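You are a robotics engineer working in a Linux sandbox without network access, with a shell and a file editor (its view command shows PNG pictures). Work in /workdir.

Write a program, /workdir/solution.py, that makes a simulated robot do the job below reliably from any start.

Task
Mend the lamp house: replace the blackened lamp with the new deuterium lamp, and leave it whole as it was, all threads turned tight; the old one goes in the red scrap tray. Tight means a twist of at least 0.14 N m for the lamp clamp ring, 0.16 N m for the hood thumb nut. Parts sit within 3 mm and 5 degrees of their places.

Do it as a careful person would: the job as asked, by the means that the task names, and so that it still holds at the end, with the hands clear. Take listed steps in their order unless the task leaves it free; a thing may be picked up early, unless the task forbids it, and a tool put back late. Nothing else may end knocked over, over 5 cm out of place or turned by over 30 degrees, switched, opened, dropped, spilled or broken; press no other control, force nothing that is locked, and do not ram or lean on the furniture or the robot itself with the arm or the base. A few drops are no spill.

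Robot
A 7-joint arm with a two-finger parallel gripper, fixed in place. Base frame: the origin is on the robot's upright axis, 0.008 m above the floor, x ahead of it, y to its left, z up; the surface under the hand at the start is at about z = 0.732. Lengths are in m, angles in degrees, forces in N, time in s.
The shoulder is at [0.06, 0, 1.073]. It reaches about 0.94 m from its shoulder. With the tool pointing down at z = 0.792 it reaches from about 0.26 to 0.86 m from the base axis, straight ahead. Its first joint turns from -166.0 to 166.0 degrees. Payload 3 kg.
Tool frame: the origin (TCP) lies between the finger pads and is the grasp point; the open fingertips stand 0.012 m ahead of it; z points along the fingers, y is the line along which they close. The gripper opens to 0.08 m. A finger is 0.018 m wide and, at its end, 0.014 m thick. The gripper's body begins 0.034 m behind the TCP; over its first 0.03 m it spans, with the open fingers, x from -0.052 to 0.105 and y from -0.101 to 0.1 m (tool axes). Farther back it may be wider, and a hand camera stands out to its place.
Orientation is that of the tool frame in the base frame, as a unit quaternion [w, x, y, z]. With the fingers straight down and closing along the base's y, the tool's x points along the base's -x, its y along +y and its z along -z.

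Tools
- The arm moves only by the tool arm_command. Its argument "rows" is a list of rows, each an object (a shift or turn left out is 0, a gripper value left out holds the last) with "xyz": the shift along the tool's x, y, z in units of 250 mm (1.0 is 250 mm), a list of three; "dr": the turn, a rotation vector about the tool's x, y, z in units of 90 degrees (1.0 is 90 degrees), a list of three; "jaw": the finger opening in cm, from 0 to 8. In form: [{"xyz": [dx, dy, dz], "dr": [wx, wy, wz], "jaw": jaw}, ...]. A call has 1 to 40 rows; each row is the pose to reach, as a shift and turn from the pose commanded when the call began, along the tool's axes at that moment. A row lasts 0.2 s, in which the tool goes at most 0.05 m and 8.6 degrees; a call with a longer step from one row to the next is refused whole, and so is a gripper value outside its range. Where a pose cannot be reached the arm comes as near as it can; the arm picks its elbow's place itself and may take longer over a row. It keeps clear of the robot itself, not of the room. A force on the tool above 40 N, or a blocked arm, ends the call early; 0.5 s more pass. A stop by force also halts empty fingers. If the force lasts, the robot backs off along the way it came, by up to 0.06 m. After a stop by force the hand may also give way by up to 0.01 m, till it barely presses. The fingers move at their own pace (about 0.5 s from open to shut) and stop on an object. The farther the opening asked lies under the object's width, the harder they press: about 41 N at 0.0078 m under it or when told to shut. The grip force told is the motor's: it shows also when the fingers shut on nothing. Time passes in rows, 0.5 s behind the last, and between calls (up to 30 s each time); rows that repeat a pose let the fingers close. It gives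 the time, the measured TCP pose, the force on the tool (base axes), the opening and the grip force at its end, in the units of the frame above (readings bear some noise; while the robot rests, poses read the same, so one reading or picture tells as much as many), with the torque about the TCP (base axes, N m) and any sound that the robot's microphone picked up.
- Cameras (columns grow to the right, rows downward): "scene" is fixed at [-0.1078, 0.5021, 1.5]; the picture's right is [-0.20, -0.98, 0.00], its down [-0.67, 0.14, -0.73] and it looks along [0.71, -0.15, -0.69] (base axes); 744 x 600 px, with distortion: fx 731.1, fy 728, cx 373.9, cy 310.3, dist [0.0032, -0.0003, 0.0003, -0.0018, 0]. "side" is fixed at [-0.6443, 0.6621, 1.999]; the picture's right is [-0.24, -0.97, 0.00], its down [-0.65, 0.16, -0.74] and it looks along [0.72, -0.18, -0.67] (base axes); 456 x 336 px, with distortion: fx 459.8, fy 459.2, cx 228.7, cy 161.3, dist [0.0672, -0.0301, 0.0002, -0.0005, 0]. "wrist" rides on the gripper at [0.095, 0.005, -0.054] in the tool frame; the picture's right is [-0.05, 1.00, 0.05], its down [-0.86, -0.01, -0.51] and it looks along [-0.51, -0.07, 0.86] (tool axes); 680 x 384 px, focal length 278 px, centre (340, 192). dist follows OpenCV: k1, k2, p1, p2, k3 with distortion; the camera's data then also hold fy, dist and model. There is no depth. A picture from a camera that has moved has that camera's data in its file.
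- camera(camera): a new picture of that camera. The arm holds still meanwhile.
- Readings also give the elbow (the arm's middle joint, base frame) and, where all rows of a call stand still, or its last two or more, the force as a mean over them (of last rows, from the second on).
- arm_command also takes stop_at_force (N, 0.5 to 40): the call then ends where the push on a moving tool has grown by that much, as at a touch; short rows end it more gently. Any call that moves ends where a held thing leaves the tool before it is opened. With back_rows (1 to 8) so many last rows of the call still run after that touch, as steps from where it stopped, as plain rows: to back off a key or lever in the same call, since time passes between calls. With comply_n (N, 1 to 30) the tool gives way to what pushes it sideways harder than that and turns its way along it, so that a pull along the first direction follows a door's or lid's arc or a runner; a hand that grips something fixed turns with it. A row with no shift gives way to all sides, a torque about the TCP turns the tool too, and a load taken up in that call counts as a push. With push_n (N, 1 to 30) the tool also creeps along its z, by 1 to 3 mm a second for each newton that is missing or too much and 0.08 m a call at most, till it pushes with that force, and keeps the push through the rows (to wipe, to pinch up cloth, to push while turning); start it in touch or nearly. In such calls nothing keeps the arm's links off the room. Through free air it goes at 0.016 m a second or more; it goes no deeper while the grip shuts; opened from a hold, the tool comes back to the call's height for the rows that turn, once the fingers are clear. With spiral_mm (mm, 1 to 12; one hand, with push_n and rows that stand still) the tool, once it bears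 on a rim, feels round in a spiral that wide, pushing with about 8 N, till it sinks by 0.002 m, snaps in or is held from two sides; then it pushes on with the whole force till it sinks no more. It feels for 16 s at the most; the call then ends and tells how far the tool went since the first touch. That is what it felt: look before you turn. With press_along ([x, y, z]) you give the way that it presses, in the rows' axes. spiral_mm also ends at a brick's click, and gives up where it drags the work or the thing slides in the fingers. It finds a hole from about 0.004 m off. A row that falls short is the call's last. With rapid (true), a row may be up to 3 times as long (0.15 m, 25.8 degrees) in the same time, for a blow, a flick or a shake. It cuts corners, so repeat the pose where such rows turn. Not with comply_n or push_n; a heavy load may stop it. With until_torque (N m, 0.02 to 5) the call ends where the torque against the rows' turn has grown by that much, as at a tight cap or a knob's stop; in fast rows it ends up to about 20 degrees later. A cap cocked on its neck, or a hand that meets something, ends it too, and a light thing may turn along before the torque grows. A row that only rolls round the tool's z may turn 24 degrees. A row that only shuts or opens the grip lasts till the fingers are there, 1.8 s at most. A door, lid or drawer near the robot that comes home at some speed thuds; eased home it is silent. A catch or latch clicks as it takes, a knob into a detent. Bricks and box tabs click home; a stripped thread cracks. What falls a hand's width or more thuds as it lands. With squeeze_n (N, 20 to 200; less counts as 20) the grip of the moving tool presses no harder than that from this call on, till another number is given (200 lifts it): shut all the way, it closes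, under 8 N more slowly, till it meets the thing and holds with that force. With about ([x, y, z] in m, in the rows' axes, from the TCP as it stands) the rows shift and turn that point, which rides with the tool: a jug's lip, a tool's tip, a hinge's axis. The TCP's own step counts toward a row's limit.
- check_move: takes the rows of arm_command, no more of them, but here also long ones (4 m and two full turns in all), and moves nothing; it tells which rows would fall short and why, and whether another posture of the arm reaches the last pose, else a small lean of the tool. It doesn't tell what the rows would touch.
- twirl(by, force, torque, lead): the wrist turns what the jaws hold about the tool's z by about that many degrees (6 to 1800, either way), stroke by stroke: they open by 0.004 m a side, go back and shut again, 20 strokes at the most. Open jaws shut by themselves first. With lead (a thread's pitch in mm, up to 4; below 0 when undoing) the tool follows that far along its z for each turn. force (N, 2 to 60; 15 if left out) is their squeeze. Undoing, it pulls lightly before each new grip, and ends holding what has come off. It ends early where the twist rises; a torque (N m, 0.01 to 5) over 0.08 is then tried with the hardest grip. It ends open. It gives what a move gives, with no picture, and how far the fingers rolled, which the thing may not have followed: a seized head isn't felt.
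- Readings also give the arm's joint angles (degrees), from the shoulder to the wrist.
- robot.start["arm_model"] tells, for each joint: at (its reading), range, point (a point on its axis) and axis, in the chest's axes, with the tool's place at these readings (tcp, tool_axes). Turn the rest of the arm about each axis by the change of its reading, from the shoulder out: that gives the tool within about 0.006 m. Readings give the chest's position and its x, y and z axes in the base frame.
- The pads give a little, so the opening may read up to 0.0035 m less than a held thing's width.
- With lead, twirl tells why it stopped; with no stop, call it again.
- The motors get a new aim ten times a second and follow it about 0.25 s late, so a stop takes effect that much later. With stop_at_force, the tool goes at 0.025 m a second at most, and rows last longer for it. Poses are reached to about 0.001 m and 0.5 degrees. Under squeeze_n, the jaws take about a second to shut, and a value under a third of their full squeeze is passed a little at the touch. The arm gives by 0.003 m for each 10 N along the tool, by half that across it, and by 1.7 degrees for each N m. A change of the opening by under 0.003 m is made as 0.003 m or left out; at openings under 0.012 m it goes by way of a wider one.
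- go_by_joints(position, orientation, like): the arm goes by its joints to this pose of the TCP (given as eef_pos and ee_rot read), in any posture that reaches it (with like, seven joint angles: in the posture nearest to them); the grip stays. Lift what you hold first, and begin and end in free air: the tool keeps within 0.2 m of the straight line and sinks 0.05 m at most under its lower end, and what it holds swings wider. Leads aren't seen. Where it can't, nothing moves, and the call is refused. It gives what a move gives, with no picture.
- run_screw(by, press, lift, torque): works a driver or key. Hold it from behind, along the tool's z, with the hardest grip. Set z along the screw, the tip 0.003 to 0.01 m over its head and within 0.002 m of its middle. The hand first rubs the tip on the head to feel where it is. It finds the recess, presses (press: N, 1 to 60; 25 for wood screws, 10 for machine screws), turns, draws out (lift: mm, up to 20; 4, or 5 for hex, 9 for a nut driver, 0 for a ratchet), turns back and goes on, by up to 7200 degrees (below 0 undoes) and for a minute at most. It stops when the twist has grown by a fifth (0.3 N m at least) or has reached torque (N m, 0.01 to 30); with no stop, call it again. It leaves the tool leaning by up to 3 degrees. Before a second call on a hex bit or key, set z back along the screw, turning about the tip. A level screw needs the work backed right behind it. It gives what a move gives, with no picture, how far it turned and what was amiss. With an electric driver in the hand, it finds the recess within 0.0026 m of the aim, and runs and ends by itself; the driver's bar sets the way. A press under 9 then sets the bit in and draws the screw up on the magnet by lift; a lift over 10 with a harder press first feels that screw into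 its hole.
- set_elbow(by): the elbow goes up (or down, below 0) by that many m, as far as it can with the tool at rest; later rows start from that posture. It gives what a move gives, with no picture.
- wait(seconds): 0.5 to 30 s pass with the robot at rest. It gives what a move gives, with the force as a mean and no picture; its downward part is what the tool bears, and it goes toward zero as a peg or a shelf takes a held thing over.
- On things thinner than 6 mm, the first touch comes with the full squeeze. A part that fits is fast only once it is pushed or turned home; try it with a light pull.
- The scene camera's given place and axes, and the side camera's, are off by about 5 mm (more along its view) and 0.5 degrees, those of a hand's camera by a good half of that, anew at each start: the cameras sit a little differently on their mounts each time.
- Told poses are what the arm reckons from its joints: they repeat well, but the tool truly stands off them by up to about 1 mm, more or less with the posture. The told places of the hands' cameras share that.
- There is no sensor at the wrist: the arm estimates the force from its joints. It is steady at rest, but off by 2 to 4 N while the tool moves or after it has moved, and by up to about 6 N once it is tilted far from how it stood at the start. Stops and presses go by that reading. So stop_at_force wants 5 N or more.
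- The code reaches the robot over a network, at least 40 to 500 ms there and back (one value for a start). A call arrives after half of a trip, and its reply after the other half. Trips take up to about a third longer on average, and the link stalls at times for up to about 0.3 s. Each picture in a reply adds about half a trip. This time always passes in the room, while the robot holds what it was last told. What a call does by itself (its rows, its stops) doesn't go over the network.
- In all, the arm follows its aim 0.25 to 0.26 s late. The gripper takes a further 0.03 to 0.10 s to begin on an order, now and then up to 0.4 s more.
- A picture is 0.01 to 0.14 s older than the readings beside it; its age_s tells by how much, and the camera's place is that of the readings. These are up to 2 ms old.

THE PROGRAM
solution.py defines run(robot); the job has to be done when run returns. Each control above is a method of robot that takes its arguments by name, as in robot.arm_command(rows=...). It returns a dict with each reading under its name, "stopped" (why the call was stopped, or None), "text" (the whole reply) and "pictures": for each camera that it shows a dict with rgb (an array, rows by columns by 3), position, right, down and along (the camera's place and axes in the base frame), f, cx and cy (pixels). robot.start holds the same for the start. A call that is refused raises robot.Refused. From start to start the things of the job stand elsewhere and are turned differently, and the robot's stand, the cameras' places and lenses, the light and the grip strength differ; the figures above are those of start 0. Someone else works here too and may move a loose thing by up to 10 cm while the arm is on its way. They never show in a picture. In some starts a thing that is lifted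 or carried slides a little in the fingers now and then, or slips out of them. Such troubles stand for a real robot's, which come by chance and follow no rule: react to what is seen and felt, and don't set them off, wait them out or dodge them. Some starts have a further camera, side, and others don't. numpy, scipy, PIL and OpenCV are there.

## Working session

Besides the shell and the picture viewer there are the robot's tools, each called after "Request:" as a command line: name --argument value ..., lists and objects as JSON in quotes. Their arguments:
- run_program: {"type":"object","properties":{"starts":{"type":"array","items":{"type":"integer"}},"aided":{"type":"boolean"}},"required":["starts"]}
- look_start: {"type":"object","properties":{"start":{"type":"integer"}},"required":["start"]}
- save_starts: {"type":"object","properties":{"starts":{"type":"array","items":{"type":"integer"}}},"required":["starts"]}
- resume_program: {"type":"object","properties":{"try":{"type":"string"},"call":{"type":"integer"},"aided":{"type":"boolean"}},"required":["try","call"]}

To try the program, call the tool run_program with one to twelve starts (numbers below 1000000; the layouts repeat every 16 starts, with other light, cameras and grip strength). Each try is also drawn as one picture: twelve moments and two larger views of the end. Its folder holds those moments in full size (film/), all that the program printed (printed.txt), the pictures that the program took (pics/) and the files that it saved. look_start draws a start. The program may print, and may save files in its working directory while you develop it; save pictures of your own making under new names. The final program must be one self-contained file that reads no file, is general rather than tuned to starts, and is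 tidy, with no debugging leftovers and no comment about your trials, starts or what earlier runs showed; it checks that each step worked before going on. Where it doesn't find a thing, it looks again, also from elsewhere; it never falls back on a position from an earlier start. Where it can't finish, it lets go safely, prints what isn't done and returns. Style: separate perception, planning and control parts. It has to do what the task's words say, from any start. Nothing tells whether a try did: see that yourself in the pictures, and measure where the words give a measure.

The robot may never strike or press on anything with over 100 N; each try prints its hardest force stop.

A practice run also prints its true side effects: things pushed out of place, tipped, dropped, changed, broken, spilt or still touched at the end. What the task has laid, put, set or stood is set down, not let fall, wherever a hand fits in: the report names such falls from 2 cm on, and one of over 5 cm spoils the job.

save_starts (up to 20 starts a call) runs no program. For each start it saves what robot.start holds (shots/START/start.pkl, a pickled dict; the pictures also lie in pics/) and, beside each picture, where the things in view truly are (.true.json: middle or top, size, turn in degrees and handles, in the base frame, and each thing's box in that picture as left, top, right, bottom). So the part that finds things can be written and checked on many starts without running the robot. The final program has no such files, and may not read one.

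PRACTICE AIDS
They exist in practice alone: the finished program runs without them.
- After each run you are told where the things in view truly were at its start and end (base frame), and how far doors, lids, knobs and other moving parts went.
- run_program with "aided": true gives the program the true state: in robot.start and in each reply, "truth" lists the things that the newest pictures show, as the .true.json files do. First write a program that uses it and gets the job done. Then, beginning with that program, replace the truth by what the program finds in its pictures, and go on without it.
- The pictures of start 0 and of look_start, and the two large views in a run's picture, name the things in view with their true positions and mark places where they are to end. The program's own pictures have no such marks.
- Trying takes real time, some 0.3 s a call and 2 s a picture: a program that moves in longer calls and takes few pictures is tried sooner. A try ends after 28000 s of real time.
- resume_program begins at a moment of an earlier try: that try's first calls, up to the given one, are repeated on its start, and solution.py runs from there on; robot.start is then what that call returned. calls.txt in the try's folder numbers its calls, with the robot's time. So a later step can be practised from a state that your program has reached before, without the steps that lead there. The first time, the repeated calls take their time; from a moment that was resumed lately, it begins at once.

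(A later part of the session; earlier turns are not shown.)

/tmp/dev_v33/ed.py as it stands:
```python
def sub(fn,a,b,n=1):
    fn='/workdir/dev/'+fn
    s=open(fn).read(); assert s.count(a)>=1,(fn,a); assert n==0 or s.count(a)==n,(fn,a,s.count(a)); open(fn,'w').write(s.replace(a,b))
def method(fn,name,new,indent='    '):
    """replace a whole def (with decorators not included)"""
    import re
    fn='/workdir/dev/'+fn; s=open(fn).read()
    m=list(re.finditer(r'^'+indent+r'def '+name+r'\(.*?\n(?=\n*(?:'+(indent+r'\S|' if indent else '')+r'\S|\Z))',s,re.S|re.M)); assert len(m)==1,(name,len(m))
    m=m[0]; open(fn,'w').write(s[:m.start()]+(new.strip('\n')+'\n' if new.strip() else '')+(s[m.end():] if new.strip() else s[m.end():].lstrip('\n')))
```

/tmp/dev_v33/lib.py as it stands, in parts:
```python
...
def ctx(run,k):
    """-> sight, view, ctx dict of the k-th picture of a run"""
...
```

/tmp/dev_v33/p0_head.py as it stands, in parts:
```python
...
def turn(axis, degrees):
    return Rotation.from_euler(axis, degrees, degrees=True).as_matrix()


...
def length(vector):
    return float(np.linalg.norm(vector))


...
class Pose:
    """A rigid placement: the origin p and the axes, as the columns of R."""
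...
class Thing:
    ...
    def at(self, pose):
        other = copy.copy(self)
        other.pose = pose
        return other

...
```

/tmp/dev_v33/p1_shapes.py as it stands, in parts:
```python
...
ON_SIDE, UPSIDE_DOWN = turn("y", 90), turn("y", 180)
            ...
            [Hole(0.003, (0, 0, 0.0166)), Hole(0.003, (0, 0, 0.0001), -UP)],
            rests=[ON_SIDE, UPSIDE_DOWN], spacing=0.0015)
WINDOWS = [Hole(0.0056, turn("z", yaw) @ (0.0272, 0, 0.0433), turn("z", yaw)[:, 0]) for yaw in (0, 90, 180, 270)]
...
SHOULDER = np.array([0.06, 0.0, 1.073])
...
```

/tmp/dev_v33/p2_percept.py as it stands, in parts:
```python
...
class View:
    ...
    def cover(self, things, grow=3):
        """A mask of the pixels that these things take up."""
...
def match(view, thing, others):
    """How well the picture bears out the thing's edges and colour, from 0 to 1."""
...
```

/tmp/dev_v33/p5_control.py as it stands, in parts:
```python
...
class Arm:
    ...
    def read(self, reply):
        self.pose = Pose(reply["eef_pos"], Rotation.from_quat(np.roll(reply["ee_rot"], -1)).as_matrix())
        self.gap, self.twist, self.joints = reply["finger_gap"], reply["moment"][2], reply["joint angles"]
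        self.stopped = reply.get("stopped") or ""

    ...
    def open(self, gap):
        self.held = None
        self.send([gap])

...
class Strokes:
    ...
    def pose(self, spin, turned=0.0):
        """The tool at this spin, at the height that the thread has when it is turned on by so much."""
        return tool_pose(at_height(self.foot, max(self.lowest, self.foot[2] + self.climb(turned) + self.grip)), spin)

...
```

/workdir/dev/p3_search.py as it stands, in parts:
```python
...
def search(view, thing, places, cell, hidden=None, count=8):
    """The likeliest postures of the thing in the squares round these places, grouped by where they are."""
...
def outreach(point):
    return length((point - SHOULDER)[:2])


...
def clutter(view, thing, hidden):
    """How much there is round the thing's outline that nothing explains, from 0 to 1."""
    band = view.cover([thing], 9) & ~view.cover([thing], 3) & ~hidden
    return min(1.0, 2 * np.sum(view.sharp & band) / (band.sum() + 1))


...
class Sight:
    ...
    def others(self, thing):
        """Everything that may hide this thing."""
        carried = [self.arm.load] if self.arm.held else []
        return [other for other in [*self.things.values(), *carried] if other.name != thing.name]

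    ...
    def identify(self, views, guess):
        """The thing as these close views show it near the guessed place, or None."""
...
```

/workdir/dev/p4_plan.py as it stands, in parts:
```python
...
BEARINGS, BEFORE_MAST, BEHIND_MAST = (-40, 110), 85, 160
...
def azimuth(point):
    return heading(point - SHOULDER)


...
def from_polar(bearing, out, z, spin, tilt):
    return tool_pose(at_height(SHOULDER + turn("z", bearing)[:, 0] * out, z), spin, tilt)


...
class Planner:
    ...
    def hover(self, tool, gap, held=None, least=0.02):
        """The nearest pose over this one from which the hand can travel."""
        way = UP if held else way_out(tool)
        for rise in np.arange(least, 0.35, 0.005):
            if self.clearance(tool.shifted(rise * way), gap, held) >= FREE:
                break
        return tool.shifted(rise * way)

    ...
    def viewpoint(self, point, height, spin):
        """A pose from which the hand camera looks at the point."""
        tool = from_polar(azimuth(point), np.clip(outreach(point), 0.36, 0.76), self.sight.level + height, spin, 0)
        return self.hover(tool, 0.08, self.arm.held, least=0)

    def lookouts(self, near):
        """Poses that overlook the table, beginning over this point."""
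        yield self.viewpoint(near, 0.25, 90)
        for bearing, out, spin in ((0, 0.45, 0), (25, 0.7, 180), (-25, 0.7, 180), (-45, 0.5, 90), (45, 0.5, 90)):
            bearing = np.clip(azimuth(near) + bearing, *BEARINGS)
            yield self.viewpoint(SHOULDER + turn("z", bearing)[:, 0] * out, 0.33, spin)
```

```bash
cd /workdir && grep -c " pinch " runs/036_*/log.txt; sed -n '/STAGED right nut/,$p' runs/036_start306/log.txt | grep -v "finds.*-> ()\|    \. \|leeway\|ELBOW\|fit \|approach\| pick " | cut -c1-210 | awk 'NR<25 || !/PIC|finds/' | head -70
```

```text
runs/036_start300/log.txt:0
runs/036_start301/log.txt:0
runs/036_start302/log.txt:2
runs/036_start304/log.txt:3
runs/036_start305/log.txt:0
runs/036_start306/log.txt:11
[505 t=973] STAGED right nut at hood t45
[507 t=975]     PIC 92 wrist left nut:true-est=[-1 -2 2] tilt 42/0 left nut:true-est=[152 -176 2] tilt 42/0
[507 t=975]   finds  right nut@[621.3 184.8 738.8] yaw=-19.0 tilt=45.0 -> ((0.5151, right nut@[68.6 789.1 732.8] yaw=-0.0 tilt=0.0)) cpu=1.0
[509 t=982]     PIC 93 wrist left nut:true-est=[-1 -2 2] tilt 42/0 left nut:true-est=[152 -176 2] tilt 42/0
[511 t=985]     PIC 94 wrist left nut:true-est=[-1 -2 2] tilt 42/0 left nut:true-est=[152 -176 2] tilt 42/0
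[511 t=985]   inspect right nut@[68.6 789.1 732.8] yaw=-0.0 tilt=0.0 -> None cpu=1.6
[511 t=985]   finds  right nut@[621.3 184.8 738.8] yaw=-19.0 tilt=45.0 -> ((0.5638, right nut@[659.1 109.3 830.7] yaw=30.8 tilt=90.0)) cpu=0.5
[514 t=996]     PIC 95 wrist left nut:true-est=[-1 -2 2] tilt 42/0 left nut:true-est=[152 -176 2] tilt 42/0
[516 t=998]     PIC 96 wrist left nut:true-est=[-1 -2 2] tilt 42/0 left nut:true-est=[152 -176 2] tilt 42/0
[516 t=998]   inspect right nut@[659.1 109.3 830.7] yaw=30.8 tilt=90.0 -> None cpu=0.9
[517 t=998]     PIC 97 scene left nut:true-est=[-1 -2 2] tilt 42/0 left nut:true-est=[152 -176 2] tilt 42/0
[517 t=998]   finds  right nut@[621.3 184.8 738.8] yaw=-19.0 tilt=45.0 -> ((0.8011, right nut@[610.9 195.6 732.8] yaw=-0.0 tilt=0.0), (0.5028, right nut@[622.1 72.9 744.5] yaw=47.4 tilt=90.0)) cpu=3.9
[519 t=1005]     PIC 98 wrist left nut:true-est=[-1 -2 2] tilt 42/0 left nut:true-est=[152 -176 2] tilt 42/0
[521 t=1007]     PIC 99 wrist left nut:true-est=[-1 -2 2] tilt 42/0 left nut:true-est=[152 -176 2] tilt 42/0
[521 t=1007]   finds  right nut@[610.9 195.6 732.8] yaw=-0.0 tilt=0.0 -> ((0.5581, right nut@[617.6 190.7 732.8] yaw=-0.0 tilt=0.0)) cpu=0.5
[521 t=1007]   inspect right nut@[610.9 195.6 732.8] yaw=-0.0 tilt=0.0 -> None cpu=1.3
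[524 t=1011]     PIC 100 wrist left nut:true-est=[-1 -2 2] tilt 42/0 left nut:true-est=[152 -176 2] tilt 42/0
[526 t=1014]     PIC 101 wrist left nut:true-est=[-1 -2 2] tilt 42/0 left nut:true-est=[152 -176 2] tilt 42/0
[526 t=1014]   inspect right nut@[622.1 72.9 744.5] yaw=47.4 tilt=90.0 -> None cpu=0.8
[526 t=1014]   finds  right nut@[621.3 184.8 738.8] yaw=-19.0 tilt=45.0 -> ((0.6151, right nut@[451.4 549.1 761.9] yaw=-178.9 tilt=90.0)) cpu=0.9
[528 t=1020]     PIC 102 wrist left nut:true-est=[-1 -2 2] tilt 42/0 left nut:true-est=[152 -176 2] tilt 42/0
[530 t=1023]     PIC 103 wrist left nut:true-est=[-1 -2 2] tilt 42/0 left nut:true-est=[152 -176 2] tilt 42/0
[530 t=1023]   inspect right nut@[451.4 549.1 761.9] yaw=-178.9 tilt=90.0 -> None cpu=0.9
[530 t=1023]   finds  right nut@[621.3 184.8 738.8] yaw=-19.0 tilt=45.0 -> ((0.4862, right nut@[647.4 137.4 819.1] yaw=-0.0 tilt=0.0)) cpu=0.9
[534 t=1031]   inspect right nut@[647.4 137.4 819.1] yaw=-0.0 tilt=0.0 -> None cpu=0.8
[541 t=1045]   inspect right nut@[484.1 782.6 744.5] yaw=-3.0 tilt=90.0 -> None cpu=1.8
[545 t=1054]   inspect right nut@[610.0 186.3 830.7] yaw=-72.0 tilt=90.0 -> None cpu=1.6
[552 t=1076]   inspect right nut@[591.8 585.5 744.5] yaw=44.2 tilt=90.0 -> None cpu=1.4
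[556 t=1082]   inspect right nut@[591.8 501.6 775.9] yaw=50.7 tilt=90.0 -> None cpu=1.4
[560 t=1090]   inspect right nut@[662.9 133.4 819.1] yaw=-0.0 tilt=0.0 -> None cpu=0.8
[568 t=1120]   inspect right nut@[428.5 506.6 761.9] yaw=74.3 tilt=90.0 -> None cpu=0.8
[576 t=1146]   inspect right nut@[450.8 496.8 744.5] yaw=73.7 tilt=90.0 -> right nut@[448.2 499.6 744.0] yaw=-103.4 tilt=90.5 cpu=0.9
[576 t=1146]   look_for right nut@[621.3 184.8 738.8] yaw=-19.0 tilt=45.0 -> right nut@[448.2 499.6 744.0] yaw=-103.4 tilt=90.5 cpu=67.9
[576 t=1146]   pinch right nut@[448.2 499.6 744.0] yaw=-103.4 tilt=90.5 -> [453.1 506.5 749.5] spin=30 tilt=0 cpu=0.9
[576 t=1146]   grasp right nut@[448.2 499.6 744.0] yaw=-103.4 tilt=90.5 [647.5 406.6 850.1] spin=-74 tilt=180 -> [453.1 506.5 749.5] spin=30 tilt=0 cpu=1.1
[578 t=1151]   pinch right nut@[447.5 501.1 744.0] yaw=-105.0 tilt=90.5 -> [450.6 501.6 749.2] spin=20 tilt=0 cpu=1.3
[578 t=1151]   grasp right nut@[447.5 501.1 744.0] yaw=-105.0 tilt=90.5 [647.5 406.6 850.1] spin=-74 tilt=180 -> [450.6 501.6 749.2] spin=20 tilt=0 cpu=1.6
[578 t=1151]   pinch right nut@[447.5 501.1 744.0] yaw=-105.0 tilt=90.5 -> [450.6 501.6 749.2] spin=20 tilt=0 cpu=1.3
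[578 t=1151]   grasp right nut@[447.5 501.1 744.0] yaw=-105.0 tilt=90.5 [647.5 406.6 850.1] spin=-74 tilt=180 -> [450.6 501.6 749.2] spin=20 tilt=0 cpu=1.5
[580 t=1155]   pinch right nut@[445.5 502.9 744.0] yaw=-106.5 tilt=90.5 -> [448.7 503.2 749.5] spin=20 tilt=0 cpu=1.4
[580 t=1155]   grasp right nut@[445.5 502.9 744.0] yaw=-106.5 tilt=90.5 [647.5 406.6 850.1] spin=-74 tilt=180 -> [448.7 503.2 749.5] spin=20 tilt=0 cpu=1.6
[585 t=1168]   take_hold right nut [647.5 406.6 850.1] spin=-74 tilt=180 MISHAP the fingers have not caught the right nut
[588 t=1176]   pinch right nut@[445.5 502.9 744.0] yaw=-106.5 tilt=90.5 -> [449.7 502.4 748.9] spin=30 tilt=-15 cpu=2.5
[588 t=1176]   grasp right nut@[445.5 502.9 744.0] yaw=-106.5 tilt=90.5 [647.5 406.6 850.1] spin=-74 tilt=180 -> [449.7 502.4 748.9] spin=30 tilt=-15 cpu=2.7
[590 t=1180]   lose right nut@[445.5 502.9 744.0] yaw=-106.5 tilt=90.5 -> None cpu=0.0
[596 t=1190]   inspect right nut@[468.7 529.5 761.7] yaw=135.4 tilt=90.0 -> None cpu=0.7
[604 t=1211]   inspect right nut@[629.1 196.7 744.5] yaw=-157.6 tilt=90.0 -> None cpu=1.7
[609 t=1222]   inspect right nut@[610.7 195.7 732.8] yaw=-0.0 tilt=0.0 -> None cpu=1.8
[612 t=1240]   inspect right nut@[-661.2 245.3 744.5] yaw=-151.3 tilt=90.0 MISHAP the arm fell short of its pose
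[612 t=1240]   look_for right nut@[445.5 502.9 744.0] yaw=-106.5 tilt=90.5 MISHAP the arm fell short of its pose
[612 t=1240]   take_hold right nut [647.5 406.6 850.1] spin=-74 tilt=180 MISHAP the arm fell short of its pose
[621 t=1259]   inspect right nut@[487.5 788.4 744.5] yaw=-39.4 tilt=90.0 -> None cpu=1.6
[629 t=1285]   inspect right nut@[-56.4 551.8 744.5] yaw=44.5 tilt=90.0 -> None cpu=1.0
[633 t=1289]   inspect right nut@[-33.9 525.8 744.5] yaw=44.2 tilt=90.0 -> None cpu=0.8
[639 t=1304]   inspect right nut@[610.8 195.7 732.8] yaw=-0.0 tilt=0.0 -> None cpu=1.7
[643 t=1310]   inspect right nut@[637.5 84.9 744.5] yaw=-139.4 tilt=90.0 -> None cpu=0.8
[652 t=1345]   inspect right nut@[668.6 392.6 744.5] yaw=-45.2 tilt=90.0 -> right nut@[663.4 391.8 748.7] yaw=135.8 tilt=101.9 cpu=2.0
[652 t=1345]   look_for right nut@[445.5 502.9 744.0] yaw=-106.5 tilt=90.5 -> right nut@[663.4 391.8 748.7] yaw=135.8 tilt=101.9 cpu=46.8
[652 t=1345]   pinch right nut@[663.4 391.8 748.7] yaw=135.8 tilt=101.9 -> None cpu=2.6
[652 t=1345]   grasp right nut@[663.4 391.8 748.7] yaw=135.8 tilt=101.9 [647.5 406.6 850.1] spin=-74 tilt=180 -> None cpu=2.8
[652 t=1345]   take_hold right nut [647.5 406.6 850.1] spin=-74 tilt=180 MISHAP the hand cannot work at the right nut
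[652 t=1345]   pinch right nut@[663.4 391.8 748.7] yaw=135.8 tilt=101.9 -> None cpu=2.4
[652 t=1345]   grasp right nut@[663.4 391.8 748.7] yaw=135.8 tilt=101.9 [647.5 406.6 850.1] spin=-74 tilt=180 -> None cpu=2.7
[652 t=1345]   take_hold right nut [647.5 406.6 850.1] spin=-74 tilt=180 MISHAP the hand cannot work at the right nut
[652 t=1345]   pinch right nut@[663.4 391.8 748.7] yaw=135.8 tilt=101.9 -> None cpu=2.3
[652 t=1345]   grasp right nut@[663.4 391.8 748.7] yaw=135.8 tilt=101.9 [647.5 406.6 850.1] spin=-74 tilt=180 -> None cpu=2.5
[652 t=1345]   take_hold right nut [647.5 406.6 850.1] spin=-74 tilt=180 MISHAP the hand cannot work at the right nut
[652 t=1345]   pinch right nut@[663.4 391.8 748.7] yaw=135.8 tilt=101.9 -> None cpu=2.2
[652 t=1345]   grasp right nut@[663.4 391.8 748.7] yaw=135.8 tilt=101.9 [647.5 406.6 850.1] spin=-74 tilt=180 -> None cpu=2.4
[652 t=1345]   take_hold right nut [647.5 406.6 850.1] spin=-74 tilt=180 MISHAP the hand cannot work at the right nut
```

View /workdir/runs/036_start306/film.png

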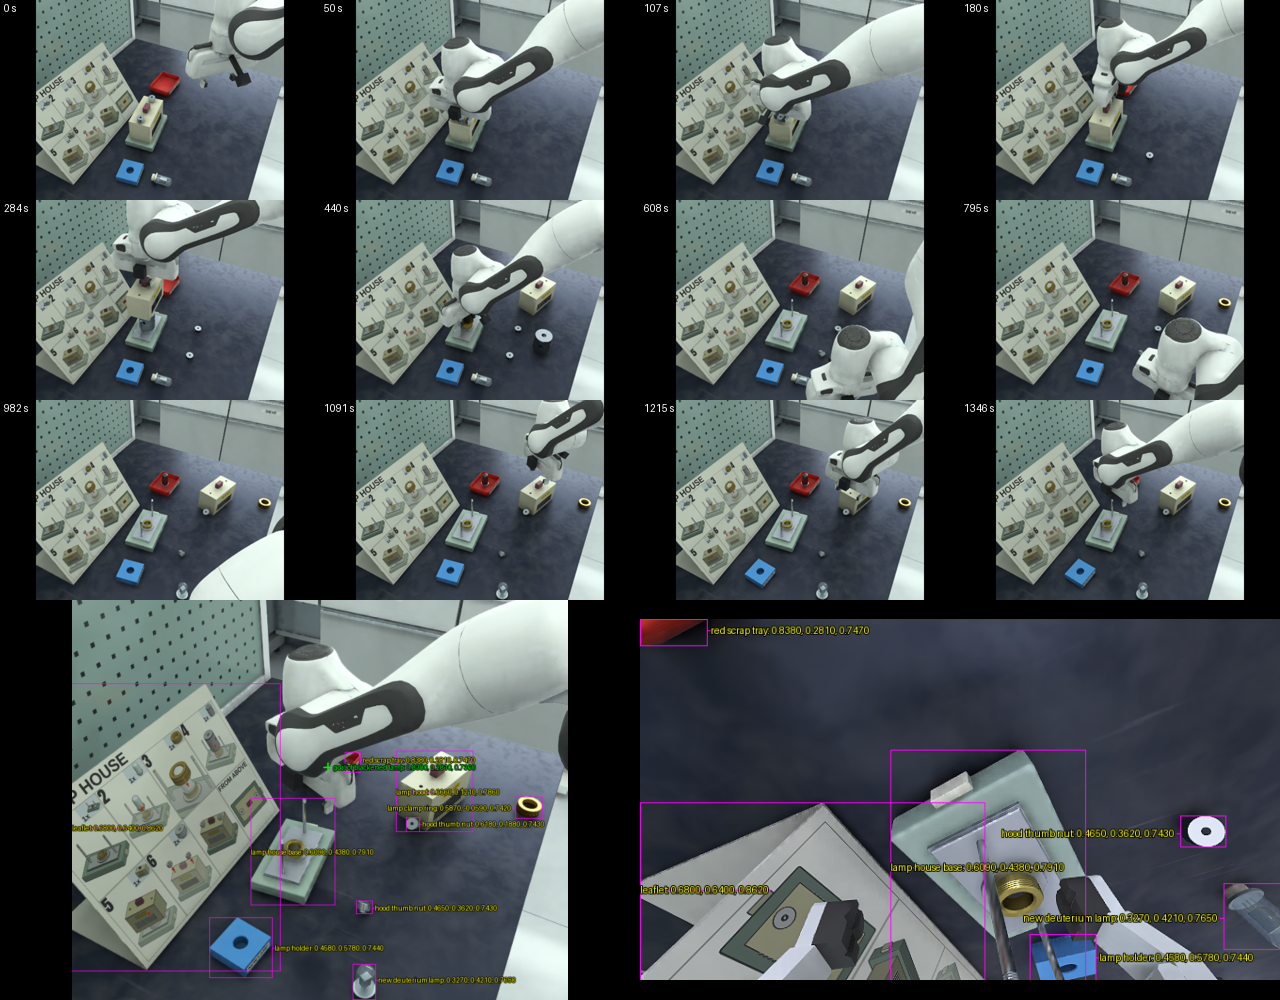

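```bash
cd /workdir && python3 - <<'E'
exec(open('/workdir/dev/ed.py').read())
sub('p1_shapes.py','''            rests=[ON_SIDE, UPSIDE_DOWN], spacing=0.0015)''','''            rests=[ON_SIDE, UPSIDE_DOWN, turn("y", 43)], spacing=0.0015)''')
sub('p4_plan.py','''        tool = from_polar(azimuth(point), np.clip(outreach(point), 0.36, 0.76), self.sight.level + height, spin, 0)
        return self.hover(tool, 0.08, self.arm.held, least=0)
''','''        bearing, out = np.clip(azimuth(point), *BEARINGS), np.clip(outreach(point), 0.36, 0.76)
        return self.hover(from_polar(bearing, out, self.sight.level + height, spin, 0), 0.08, self.arm.held, least=0)
''')
sub('p4_plan.py','''            bearing = np.clip(azimuth(near) + bearing, *BEARINGS)
            yield self.viewpoint(SHOULDER + turn("z", bearing)[:, 0] * out, 0.33, spin)
''','''            yield self.viewpoint(SHOULDER + turn("z", azimuth(near) + bearing)[:, 0] * out, 0.33, spin)
''')
E
cat > dev/id_test.py <<'E'
exec(open('/workdir/dev/lib.py').read())
import re
from multiprocessing import Pool
KEY={'nut':'thumb nut','ring':'clamp ring','shield':'heat shield','hood':'lamp hood','lamp':'lamp','tray':'tray'}
cases=[]
for d in sorted(glob.glob('/workdir/runs/0[23]*_start*')):
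    run=d.split('/')[-1]
    if not os.path.exists(d+'/log.txt') or run.startswith(('024','031','034')): continue
    last=None
    for l in open(d+'/log.txt'):
        m=re.search(r'PIC (\d+)',l)
        if m: last=int(m[1])
        m=re.search(r' inspect (.*?)@\[(.*?)\] yaw=(\S+) tilt=(\S+) -> (.*) cpu',l)
        if m: cases.append((run,last,m.groups()))
def one(c):
    run,last,m=c
    S,v1,c=ctx(run,last); _,v0,c0=ctx(run,last-1)
    th=S.lost.get(m[0]) or S.things.get(m[0]); yaw,tilt=float(m[2]),float(m[3])
    g=th.at(Pose(np.array(m[1].split(),float)/1e3,turn('z',yaw+180*(tilt>90.5))@turn('y',tilt)))
    r=S.identify([v0,v1],g)
    key={'new lamp':'deuterium','old lamp':'blackened'}.get(m[0]) or KEY[m[0].split()[-1]]
    T=[t for t in c['truth']+c0['truth'] if key in t['name'] and 'centre' in t]
    near=lambda p:min(T,key=lambda t:length(p-t['centre']),default=None)
    t=near((r or g).middle); dist=length((r or g).middle-t['centre']) if t else 9
    sc=r and np.mean([match(v,r,S.others(r)) for v in (v0,v1)])
    cl=r and np.mean([clutter(v,r,v.cover([v.hand,*S.others(r)])) for v in (v0,v1)])
    return m[0].split()[-1],run,last,r and round(sc,2),r and round(cl,2),round(dist*1e3),r and round(r.pose.tilt),t and t.get('tilt')
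if __name__=='__main__':
    with Pool(2) as P: R=P.map(one,cases,1)
    for n in sorted({r[0] for r in R}):
        print(n,'true',*sorted(f'{r[3]}/{r[4]}' for r in R if r[0]==n and r[3] and r[5]<6 and abs(r[6]-r[7])<12))
    for r in R:
        if r[3] and not(r[5]<6 and abs(r[6]-r[7])<12): print('WRONG',*r)
        if not r[3] and r[5]<30: print('MISSED',*r)
    print(len(R))
E
time OMP_NUM_THREADS=1 OPENBLAS_NUM_THREADS=1 python3 dev/id_test.py
```

```text
hood true 0.88/0.01 0.89/0.02
lamp true 0.61/0.11 0.64/0.07 0.67/0.05 0.74/0.01 0.74/0.01 0.74/0.11 0.75/0.03 0.76/0.01 0.76/0.02 0.77/0.03 0.78/0.01 0.78/0.03 0.79/0.01 0.79/0.02 0.79/0.03 0.8/0.01 0.8/0.01 0.8/0.03 0.8/0.07 0.8/0.07 0.8/0.09 0.81/0.02 0.81/0.07 0.81/0.12 0.81/0.13 0.82/0.08 0.83/0.03 0.83/0.06 0.83/0.09 0.83/0.09 0.84/0.05 0.85/0.02 0.87/0.12
nut true 0.76/0.33 0.84/0.32 0.86/0.1 0.87/0.02 0.88/0.06 0.88/0.11 0.89/0.09 0.91/0.0 0.92/0.1 0.93/0.04 0.93/0.21 0.95/0.26 0.96/0.11 0.96/0.12 0.97/0.03 0.98/0.16
ring true 0.86/0.0 0.88/0.05 0.92/0.03 0.92/0.13 0.93/0.0 0.94/0.01 0.94/0.04 0.95/0.0 0.95/0.02 0.95/0.03 0.96/0.01 0.96/0.02 0.96/0.09 0.96/0.12 0.97/0.02 0.97/0.04 0.97/0.18 0.98/0.03 0.98/0.09 0.98/0.1 0.98/0.1 0.98/0.12 0.99/0.07
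shield true 0.84/0.01 0.84/0.02 0.84/0.03 0.86/0.0 0.87/0.01 0.87/0.07 0.89/0.0 0.9/0.05 0.92/0.05 0.93/0.01 0.93/0.07
tray true 0.73/0.12 0.82/0.05
MISSED lamp 033_start387 7 None None 2 None 0
MISSED nut 036_start306 99 None None 11 None 42
WRONG nut 036_start306 127 0.56 0.08 145 91 42
MISSED nut 036_start306 137 None None 7 None 42
MISSED nut 036_start306 140 None None 11 None 42
MISSED nut 036_start306 153 None None 11 None 42
WRONG nut 036_start306 160 0.68 0.29 205 102 42
117
real	2m6.565s
user	4m6.275s
sys	0m1.950s
```

```bash
cd /workdir; ls; ls dev; wc -l dev/p[0-9]_*.py; ls runs | tail -20
```

```text
dev
pics
runs
shots
solution.py
start0
build.py
debug.py
dims.py
e1.py
e10.py
e11.py
e2.py
e3.py
e4.py
e5.py
e6.py
e7.py
e8.py
e9.py
ed.py
fh.py
h1.py
h2.py
hand.py
held.py
id_test.py
lg.sh
lib.py
mont.py
p0_head.py
p1_shapes.py
p2_percept.py
p3_search.py
p4_plan.py
p5_control.py
p6_job.py
plan_test.py
roll_test.py
scan.py
summ.py
tools.py
tw.py
xlib.py
ylib.py
  358 dev/p0_head.py
   87 dev/p1_shapes.py
  249 dev/p2_percept.py
  433 dev/p3_search.py
  353 dev/p4_plan.py
  233 dev/p5_control.py
  348 dev/p6_job.py
 2061 total
033_start131
033_start137
033_start143
033_start200
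033_start202
033_start205
033_start208
033_start209
033_start210
033_start323
033_start387
033_start403
034_start210
035_start210
036_start300
036_start301
036_start302
036_start304
036_start305
036_start306
```

```bash
cd /workdir; cat dev/p3_search.py
```

```text
def best_fit(views, guesses, freedom, others, **options):
    """Fit each guess; the best match, and the thing that has it."""
    fits = []
    for guess in guesses:
        thing = guess.at(guess.pose)
        fit(views, [thing], [freedom], others, **options)
        fits.append((np.mean([match(view, thing, others) for view in views]), thing))
    return max(fits, key=lambda find: find[0], default=(0.0, None))


def lattice(half, step):
    """Level shifts on a square grid."""
    ticks = np.arange(-int(half / step), int(half / step) + 1) * step
    return np.array([(x, y, 0.0) for x in ticks for y in ticks])


def scan(view, thing, half, reach, hidden=None, others=None):
    """Slide the thing over a level square: its best score there, and the thing at that place."""
    edges = view.edges(thing, others)
    if len(edges.points) < 8:
        return 0.0, thing
    some = np.linspace(0, len(edges.points) - 1, min(len(edges.points), 90)).astype(int)
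    normals, weights = edges.normals[some], edges.weights[some]
    bins = np.round(np.arctan2(normals[:, 1], normals[:, 0]) / np.pi * View.BINS).astype(int) % View.BINS
    shifts = lattice(half, max(1.5 * reach * view.pixel_size(thing.middle), half / 16))
    pixels = np.round(view.project(edges.points[some] + shifts[:, None])).astype(int)
    x, y = np.moveaxis(np.clip(pixels, 0, view.size - 1), -1, 0)
    seen = weights * (view.shows(pixels) if hidden is None else view.shows(pixels) & ~hidden[y, x])
    scores = np.sum(view.responses(reach)[bins, y, x] * seen, 1) / np.maximum(seen.sum(1), 0.6 * weights.sum())
    return scores.max(), thing.at(thing.pose.shifted(shifts[scores.argmax()]))


def search(view, thing, places, cell, hidden=None, count=8):
    """The likeliest postures of the thing in the squares round these places, grouped by where they are."""
    finds = []
    for place, guess in itertools.product(places, thing.postures(np.zeros(3))):
        guess = guess.at(guess.pose.shifted(place))
        reach = int(np.clip(0.1 * thing.radius / view.pixel_size(guess.middle), 1, 3))
        finds.append(scan(view, guess, 0.6 * cell, reach, hidden))
    groups = []
    for _, found in sorted(finds, key=lambda find: -find[0])[:20 * count]:
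        group = next((group for group in groups if length(group[0].middle - found.middle) < 0.025), None)
        if group is None:
            groups.append([found])
        elif len(group) < 5:
            group.append(found)
    return groups[:count]


def leaning(views, thing, others):
    """The match and the place of the thing if it leans on something, about where it is."""
    place = at_height(thing.middle, thing.bottom)
    finds = sorted((scan(view, thing.resting(turn("z", yaw) @ turn("y", tilt), place), 0.015, 4)
                    for view in views for tilt in (30, 60, 120, 150) for yaw in range(0, 360, 20)),
                   key=lambda find: -find[0])
    return best_fit(views, [guess for _, guess in finds[:10]], LOOSE, others, reaches=(12, 9, 7, 5, 4, 3, 2, 2))


def outreach(point):
    return length((point - SHOULDER)[:2])


def busy_places(view, mask, level, height, cell):
    """The middles of the squares of a level surface over which the mask shows something."""
    pixels = np.argwhere(mask)[::2, ::-1]
    if not len(pixels):
        return []
    cells, counts = np.unique(np.round(view.on_plane(pixels, level + height)[:, :2] / cell), axis=0, return_counts=True)
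    places = [at_height(middle, level) for middle in cells[counts > 5] * cell]
    return [place for place in places if 0.22 < outreach(place) < 1.0]


def patches(view, mask, thing, level):
    """The patches of the mask that are neither too small nor too large to be the thing."""
    _, labels, stats, middles = cv2.connectedComponentsWithStats(grown(mask, 1).astype(np.uint8))
    sizes = stats[:, 2:4].max(1) * [view.pixel_size(point) for point in view.on_plane(middles, level)]
    across = np.hypot(2 * thing.radius, thing.height)
    return mask & ((0.25 * across < sizes) & (sizes < 2 * across + 0.05))[labels]


def clutter(view, thing, hidden):
    """How much there is round the thing's outline that nothing explains, from 0 to 1."""
    band = view.cover([thing], 9) & ~view.cover([thing], 3) & ~hidden
    return min(1.0, 2 * np.sum(view.sharp & band) / (band.sum() + 1))


def size_doubt(thing):
    """How far the thing's size may be off. That of the parts is known from the house."""
    return 0.0 if thing.name in PARTS else 0.03


def facing(view, thing, others):
    """The thing, turned about its axis as its marks show. A small change is met halfway."""
    if not (marks := MARKS.get(thing.shape)):
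        return thing

    def best(yaws):
        guesses = [Thing(thing.name, marks, thing.pose @ Pose(R=turn("z", yaw)), thing.scale) for yaw in yaws]
        return best_fit([view], guesses, TURNING, others, axes=thing.pose.R)

    near, far = best([0]), best(spread(-marks.period / 2, marks.period / 2, 12))
    score, found = far if far[0] > near[0] + 0.03 else near
    shown = Pose(thing.pose.p, found.pose.R) if score > 0.5 else thing.pose
    return thing.at(part_way(thing.pose, shown, 0.5 if turn_between(thing.pose, shown) < 5 else 1))


def is_other_lamp(view, thing):
    """Whether a lamp's glass shows blackened where it should be clear, or the other way round."""
    if thing.shape not in (OLD_LAMP, NEW_LAMP):
        return False
    shown = ~view.cover([view.hand])
    masks = view.cover([Thing("bulb", BULB, thing.pose)], 0), view.cover([thing], 8) & ~view.cover([thing])
    if min(np.sum(mask & shown) for mask in masks) < 10:
        return False
    glass, beside = (np.median(view.smooth[mask & shown], axis=0) + 1 for mask in masks)
    browner = (glass[0] - glass[2]) / glass.mean() - (beside[0] - beside[2]) / beside.mean() > 0.25
    return (glass.mean() / beside.mean() < (1.2 if browner else 0.65)) != (thing.shape is OLD_LAMP)


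class Sight:
    """What is known of the room, kept up to date from pictures."""

    def __init__(self, robot, arm):
        self.robot, self.arm = robot, arm
        self.mounts = {"wrist": np.zeros(6), "scene": np.zeros(6)}
        self.tool_from_camera = View(robot.start["pictures"]["wrist"]).told.inverse() @ arm.pose
        self.level = TABLE_ABOUT
        self.table = np.zeros((0, 3))
        self.things = {}
        self.lost = {}
        self.grip = None

    def picture(self, camera="wrist"):
        view = View(self.robot.camera(camera=camera)["pictures"][camera]).mount(self.mounts[camera])
        if camera == "wrist":
            view.hand = fingers_at(view.told @ self.tool_from_camera, self.arm.gap)
        else:
            view.hand = hand_at(self.arm.pose, self.arm.gap)
        return view

    # What is where

    def note(self, thing):
        self.lost.pop(thing.name, None)
        self.things[thing.name] = thing

    def lose(self, thing):
        self.things.pop(thing.name, None)
        self.lost[thing.name] = thing

    def update(self, thing, found):
        if found:
            self.note(found)
        else:
            self.lose(thing)

    def others(self, thing):
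        """Everything that may hide this thing."""
        carried = [self.arm.load] if self.arm.held else []
        return [other for other in [*self.things.values(), *carried] if other.name != thing.name]

    def seated(self, name):
        """The part as it sits in the house."""
        base = self.things["base"]
        return Thing(name, PARTS[name].shape, base.pose @ Pose(np.multiply(PARTS[name].seat, base.scale)), base.scale)

    def in_house(self, thing):
        """Whether this is a part at its seat, or somewhere on its thread."""
        if thing.name not in PARTS:
            return False
        off, rise = thing.pose.p - self.seated(thing.name).pose.p, 0.01 if PARTS[thing.name].thread else 0.003
        return length(off[:2]) < 0.003 and off[2] < rise and thing.pose.tilt < 6

    def is_square(self, part):
        """Whether the part's marks, if it has any, are in line with the house."""
        marks = MARKS.get(part.shape)
        return not marks or abs(wrap(part.pose.yaw - self.things["base"].pose.yaw, marks.period)) < 5

    def in_tray(self, thing):
        return np.all(np.abs(self.things["tray"].nominal(thing.middle)) < TRAY.bounds[1] + (-0.008, -0.008, 0.012))

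    def is_aside(self, thing):
        """Whether the thing is on the table, well away from the house."""
        return thing.bottom < self.level + 0.002 and self.things["base"].distance(thing.cloud).min() > 0.08

    # The house and the room

    def find_house(self, view):
        """Note the closed house and its leaflet where this picture shows them; whether it shows the house."""
        house = Thing("base", CLOSED_HOUSE, Pose())
        places = busy_places(view, ~view.dark & (grown(view.dark, 25) > 0), self.level, house.height / 2, 0.12)
        guesses = itertools.chain(*search(view, house, places, 0.12, count=4))
        score, house = best_fit([view], guesses, LEVEL, (), reaches=(7, 6, 5, 4, 3, 2), scale=0.03)
        if score < 0.7:
            return False
        facing = house.pose.R[:, 1] @ (house.pose.p - SHOULDER) > 0
        self.level = house.pose.p[2]
        self.note(house if facing else house.at(house.pose @ Pose(R=turn("z", 180))))
        self.find_leaflet(view)
        return True

    def find_leaflet(self, view):
        """Look for the leaflet that stands behind the house."""
        house = [thing for thing in self.things.values() if thing.name != "leaflet"]
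        behind = self.things["base"].pose @ Pose((0, 0.18, 0))
        guesses = [Thing("leaflet", LEAFLET, behind @ Pose(R=turn("z", yaw) @ turn("x", -LEAFLET_LEAN)), size)
                   for yaw in range(-45, 46, 5) for size in np.arange(0.8, 1.11, 0.05)]
        hidden = view.cover([*house, view.hand])
        finds = sorted((scan(view, guess, 0.15, 4, hidden) for guess in guesses), key=lambda find: -find[0])
        score, leaflet = best_fit([view], [thing for _, thing in finds[:8]], SLIDING, house,
                                  reaches=(10, 8, 6, 4, 3, 2), scale=0.05)
        if score > SEEN:
            self.note(leaflet)

    def sight_house(self, view):
        """The match and the place of the closed house in this picture, given roughly where it is."""
        house = self.things["base"]
        guesses = [scan(view, house.at(house.pose @ Pose(rise * UP, turn("z", yaw))), 0.08, 5)[1]
                   for rise in (-0.008, 0.008) for yaw in (-2, 2)]
        return best_fit([view], guesses, LEVEL, (), reaches=(10, 8, 6, 4, 3, 2))

    def measure_house(self, views):
        """Fit the closed house and the hand camera's mounting to views from all round; whether all bear that out.

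        The first guess is what the views agree on when each is taken by itself.
        """
        singles = [self.sight_house(view) for view in views]
        rows = [score ** 4 * np.hstack([np.eye(3), -view.pose.R]) for view, (score, _) in zip(views, singles)]
        places = [score ** 4 * house.pose.p for score, house in singles]
        place, shift = np.split(np.linalg.lstsq(np.vstack([*rows, 0.05 * np.eye(6)[3:]]),
                                                np.hstack([*places, np.zeros(3)]), rcond=None)[0], 2)
        house = max(singles, key=lambda find: find[0])[1]
        house.pose = Pose(place, house.pose.R)
        mount = fit(views, [house], [(0.01, 0.01, 0.02, 0, 0, 10)], reaches=(12, 10, 8, 6, 4, 3, 2, 2), scale=0.02,
                    mount=self.mounts["wrist"] + np.append(shift, np.zeros(3)))
        if min(match(view, house, ()) for view in views) < SEEN:
            return False
        self.mounts["wrist"], self.level = mount, house.pose.p[2]
        self.note(house)
        return True

    def measure_parts(self, views, level, hood_top):
        """Fit the outer parts and the camera's mounting, given the heights of the table and the hood."""
        mount = self.mounts["wrist"] + np.append(views[0].pose.R.T @ UP * (level - self.level), np.zeros(3))
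        for thing in self.things.values():
            thing.pose = thing.pose.shifted((level - self.level) * UP)
        self.level = self.table[:, 2] = level
        self.note(Thing("base", BASE, self.things["base"].pose, (hood_top - level) / HOOD_TOP))
        outside = [self.things["base"], *map(self.seated, ("hood", "left nut", "right nut"))]
        self.mounts["wrist"] = fit(views, outside, [SLIDING, SLIDING, LEVEL, LEVEL], reaches=(8, 6, 5, 4, 3, 2, 2),
                                   mount=mount)
        base, hood, left, right = outside
        base.pose = Pose(at_height((left.pose.p + right.pose.p) / 2, level),
                         turn("z", heading(right.pose.p - left.pose.p)))
        for part in [hood, left, right, *map(self.seated, ("heat shield", "clamp ring", "old lamp"))]:
            self.note(part)

    def align_scene(self, view):
        """Correct the fixed camera's place by the house."""
        house = self.things["base"]
        score, shown = best_fit([view], [scan(view, house, 0.08, 3)[1]], SLIDING, ())
        if score > 0.7:
            self.mounts["scene"][:3] += view.pose.R.T @ (house.pose.p - shown.pose.p)
            view.mount(self.mounts["scene"])

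    def take_stock(self, overview, views):
        """Note what the fixed camera shows round the house, and how far the table goes."""
        self.align_scene(overview)
        self.find_leaflet(overview)
        house = self.things["base"]
        for name, shape in (("tray", TRAY), ("holder", HOLDER), ("new lamp", NEW_LAMP)):
            thing = Thing(name, shape, house.pose, house.scale)
            if finds := self.finds(overview, thing):
                self.note(finds[0][1])
            elif name != "holder":
                self.lose(thing)
        self.map_table([overview, *views])

    def map_table(self, views):
        """Keep the points round the house at which some picture shows the table."""
        points = self.things["base"].pose.p + lattice(0.6, 0.02)
        bare = np.zeros(len(points), bool)
        for view in views:
            pixels = np.round(view.project(points)).astype(int)
            shown = view.shows(pixels)
            bare[shown] |= (view.dark | view.cover(self.things.values(), 8))[pixels[shown, 1], pixels[shown, 0]]
        self.table = points[bare]

    # Loose things

    def finds(self, view, thing, near=None, on=None):
        """Where this picture may show the thing, on the table or `on` another: scores and things, the best first."""
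        others = self.others(thing)
        level = on.pose.p[2] + SURFACES[on.name] * on.scale if on else self.level
        hidden = view.cover([view.hand, *(other for other in others if other is not on)])
        if on:
            hidden |= view.lines([on])
        clue = (view.coloured(thing.shape.colour) if thing.shape.colour else view.sharp) & (grown(hidden, 3) == 0)
        cell = max(0.04, 1.2 * thing.radius)
        places = busy_places(view, patches(view, clue, thing, level), level, thing.height / 3, cell)
        places = [place for place in places
                  if (near is None or length((place - near)[:2]) < cell + 0.02)
                  and (on.distance([place])[0] < cell if on else self.on_table(view, place))]
        finds = []
        for group in search(view, thing, places, cell, hidden, count=5):
            score, found = best_fit([view], group, SLIDING, others, reaches=(4, 3, 2, 2), scale=size_doubt(thing))
            if not on or on.distance([at_height(found.middle, level)])[0] < 0.007:
                finds.append((score * (1 - clutter(view, found, hidden)), found))
        return sorted((find for find in finds if find[0] > 0.45), key=lambda find: -find[0])

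    @staticmethod
    def on_table(view, place):
        """Whether the picture shows the dark table top round this place."""
        pixels = np.clip(np.round(view.project(place + lattice(0.06, 0.02))).astype(int), 0, view.size - 1)
        return view.dark[pixels[:, 1], pixels[:, 0]].mean() > 0.1

    def track(self, view, thing):
        """The loose thing, if this picture shows it at or near its known place."""
        others = self.others(thing)
        guesses = [thing, scan(view, thing, 0.02, 2, others=others)[1]]
        score, found = best_fit([view], guesses, SLIDING, others, reaches=(6, 5, 4, 3, 2, 2), scale=size_doubt(thing))
        return found if score > SEEN and clutter(view, found, view.cover([view.hand, *others])) < 0.5 else None

    def refresh(self, view):
        """Note where the loose things in plain view are, should they have been moved."""
        for thing in list(self.things.values()):
            if thing.name in ("base", "leaflet") or self.in_house(thing) or view.pixel_size(thing.middle) > 0.0012:
                continue
            others = self.others(thing)
            if view.edges(thing, others).share > 0.7 and match(view, thing, others) < SEEN:
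                if found := self.track(view, thing):
                    self.note(found)
                elif (finds := self.finds(view, thing)) and finds[0][0] > 0.65:
                    self.note(finds[0][1])

    def check(self, view, name):
        """Note where the picture shows this thing; if it doesn't, the thing is lost."""
        thing = self.things[name]
        if name == "base" or self.in_house(thing):
            if not self.follow_house(view):
                raise Moved("the lamp house is not seen in its place")
            if name == "base":
                return
            score, found = self.on_seat([view], name)
            found = self.things[name] if score > 0.45 else None
        else:
            found = self.track(view, thing)
        self.update(thing, found and facing(view, found, self.others(found)))

    def on_seat(self, views, name):
        """The match and the place of a part that is in the house, or anywhere on its thread."""
        part, rises = self.seated(name), (0, 0.003, 0.006) if PARTS[name].thread else (0,)
        guesses = [part.at(part.pose.shifted(rise * UP)) for rise in rises]
        return best_fit(views, guesses, ON_AXIS, self.others(part))

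    def follow_house(self, view, afar=False):
        """Keep the house and all that sits in it where the picture shows it; whether it does."""
        hood = self.things.get("hood")
        body = hood if hood and self.in_house(hood) else self.things["base"]
        house = [thing for thing in self.things.values() if thing.name == "base" or self.in_house(thing)]
        loose = [thing for thing in self.others(body) if thing not in house]
        guesses = [body.at(body.pose @ Pose(R=turn("z", yaw))) for yaw in (range(-40, 41, 8) if afar else (0,))]
        guesses = [body, *(scan(view, guess, 0.13 if afar else 0.02, 4 if afar else 2,
                                others=None if afar else self.others(body))[1] for guess in guesses)]
        fits = []
        for guess in guesses:
            motion = guess.pose @ body.pose.inverse()
            moved = [thing.at(motion @ thing.pose) for thing in house]
            fits.append(best_fit([view], [guess], SLIDING, loose + moved, reaches=(8, 6) * afar + (5, 4, 3, 2, 2)))
        score, found = max(fits, key=lambda find: find[0])
        if score < (0.7 if afar else 0.5):
            return False
        if np.abs(found.cloud - body.cloud).max() < 0.002 or match(view, body, self.others(body)) > score - 0.15:
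            trust = min(3 * (score - 0.7), 3 * (view.edges(body, self.others(body)).share - 0.25))
            found.pose = part_way(body.pose, found.pose, np.clip(trust, 0, 0.7))
        motion = found.pose @ body.pose.inverse()
        for thing in house:
            self.note(thing.at(motion @ thing.pose))
        return True

    def guesses(self, view, thing):
        """Where to look closer for a lost thing: in its seat, on the table, and on what stands there."""
        if thing.name in PARTS and length((thing.middle - self.seated(thing.name).middle)[:2]) < 0.03:
            score, found = self.on_seat([view], thing.name)
            if score > SEEN:
                yield found
        for on in [None, *(other for other in self.others(thing) if other.name in SURFACES)]:
            yield from [found for _, found in self.finds(view, thing, on=on)[:2]]

    def identify(self, views, guess):
        """The thing as these close views show it near the guessed place, or None."""
        others = self.others(guess)
        guesses = [guess, *(found for view in views for _, found in self.finds(view, guess, near=guess.middle)[:3])]
        score, found = best_fit(views, guesses, SLIDING, others, scale=size_doubt(guess))
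        if score < 0.7:
            score, found = best_fit(views, guesses, LOOSE, others, reaches=(9, 7, 5, 4, 3, 2, 2))
        if score < 0.7 and (aslant := leaning(views, found, others))[0] > max(0.7, score + 0.1):
            score, found = aslant
        alone = any(self.in_house(other) for other in others if other.shape in (OLD_LAMP, NEW_LAMP))
        return found if score > SEEN and (alone or not all(is_other_lamp(view, found) for view in views)) else None

    # The part in the hand

    def learn_grip(self, view):
        """Keep how the held part is turned and how it looks before it is lifted."""
        tool, held = view.hand.pose, self.arm.held
        part = facing(view, held.at(tool @ held.pose), self.others(held))
        score, shown = best_fit([view], [part], ALONG_FINGERS, self.others(held), axes=tool.R)
        self.grip = score, tool.inverse() @ shown.pose
        self.arm.held = held.at(tool.inverse() @ part.pose)

    def follow_grip(self, view):
        """If the held part has slid in the fingers, note how it lies now; whether it has."""
        tool, held, (clear, before) = view.hand.pose, self.arm.held, self.grip
        others = self.others(held)
        still = match(view, held.at(tool @ before), others)
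        if still > 0.75 * clear:
            return False

        def best(slides, freedom):
            guesses = [held.at(tool @ Pose((x, 0, z), turn("y", angle)) @ before) for x, z, angle in slides]
            return best_fit([view], guesses, freedom, others, axes=tool.R, reaches=(7, 5, 3, 2, 2))

        straight = best([(0, z, 0) for z in np.arange(-0.003, 0.022, 0.003)], ALONG_FINGERS)
        askew = best(itertools.product((-0.004, 0, 0.004), (0, 0.004), (-10, 0, 10)), BETWEEN_FINGERS)
        score, found = askew if askew[0] > straight[0] + 0.2 and straight[0] < 0.75 * clear else straight
        if score < max(SEEN, still + 0.15):
            return False
        self.grip = score, tool.inverse() @ found.pose
        self.arm.held = held.at(self.grip[1] @ before.inverse() @ held.pose)
        return True
```

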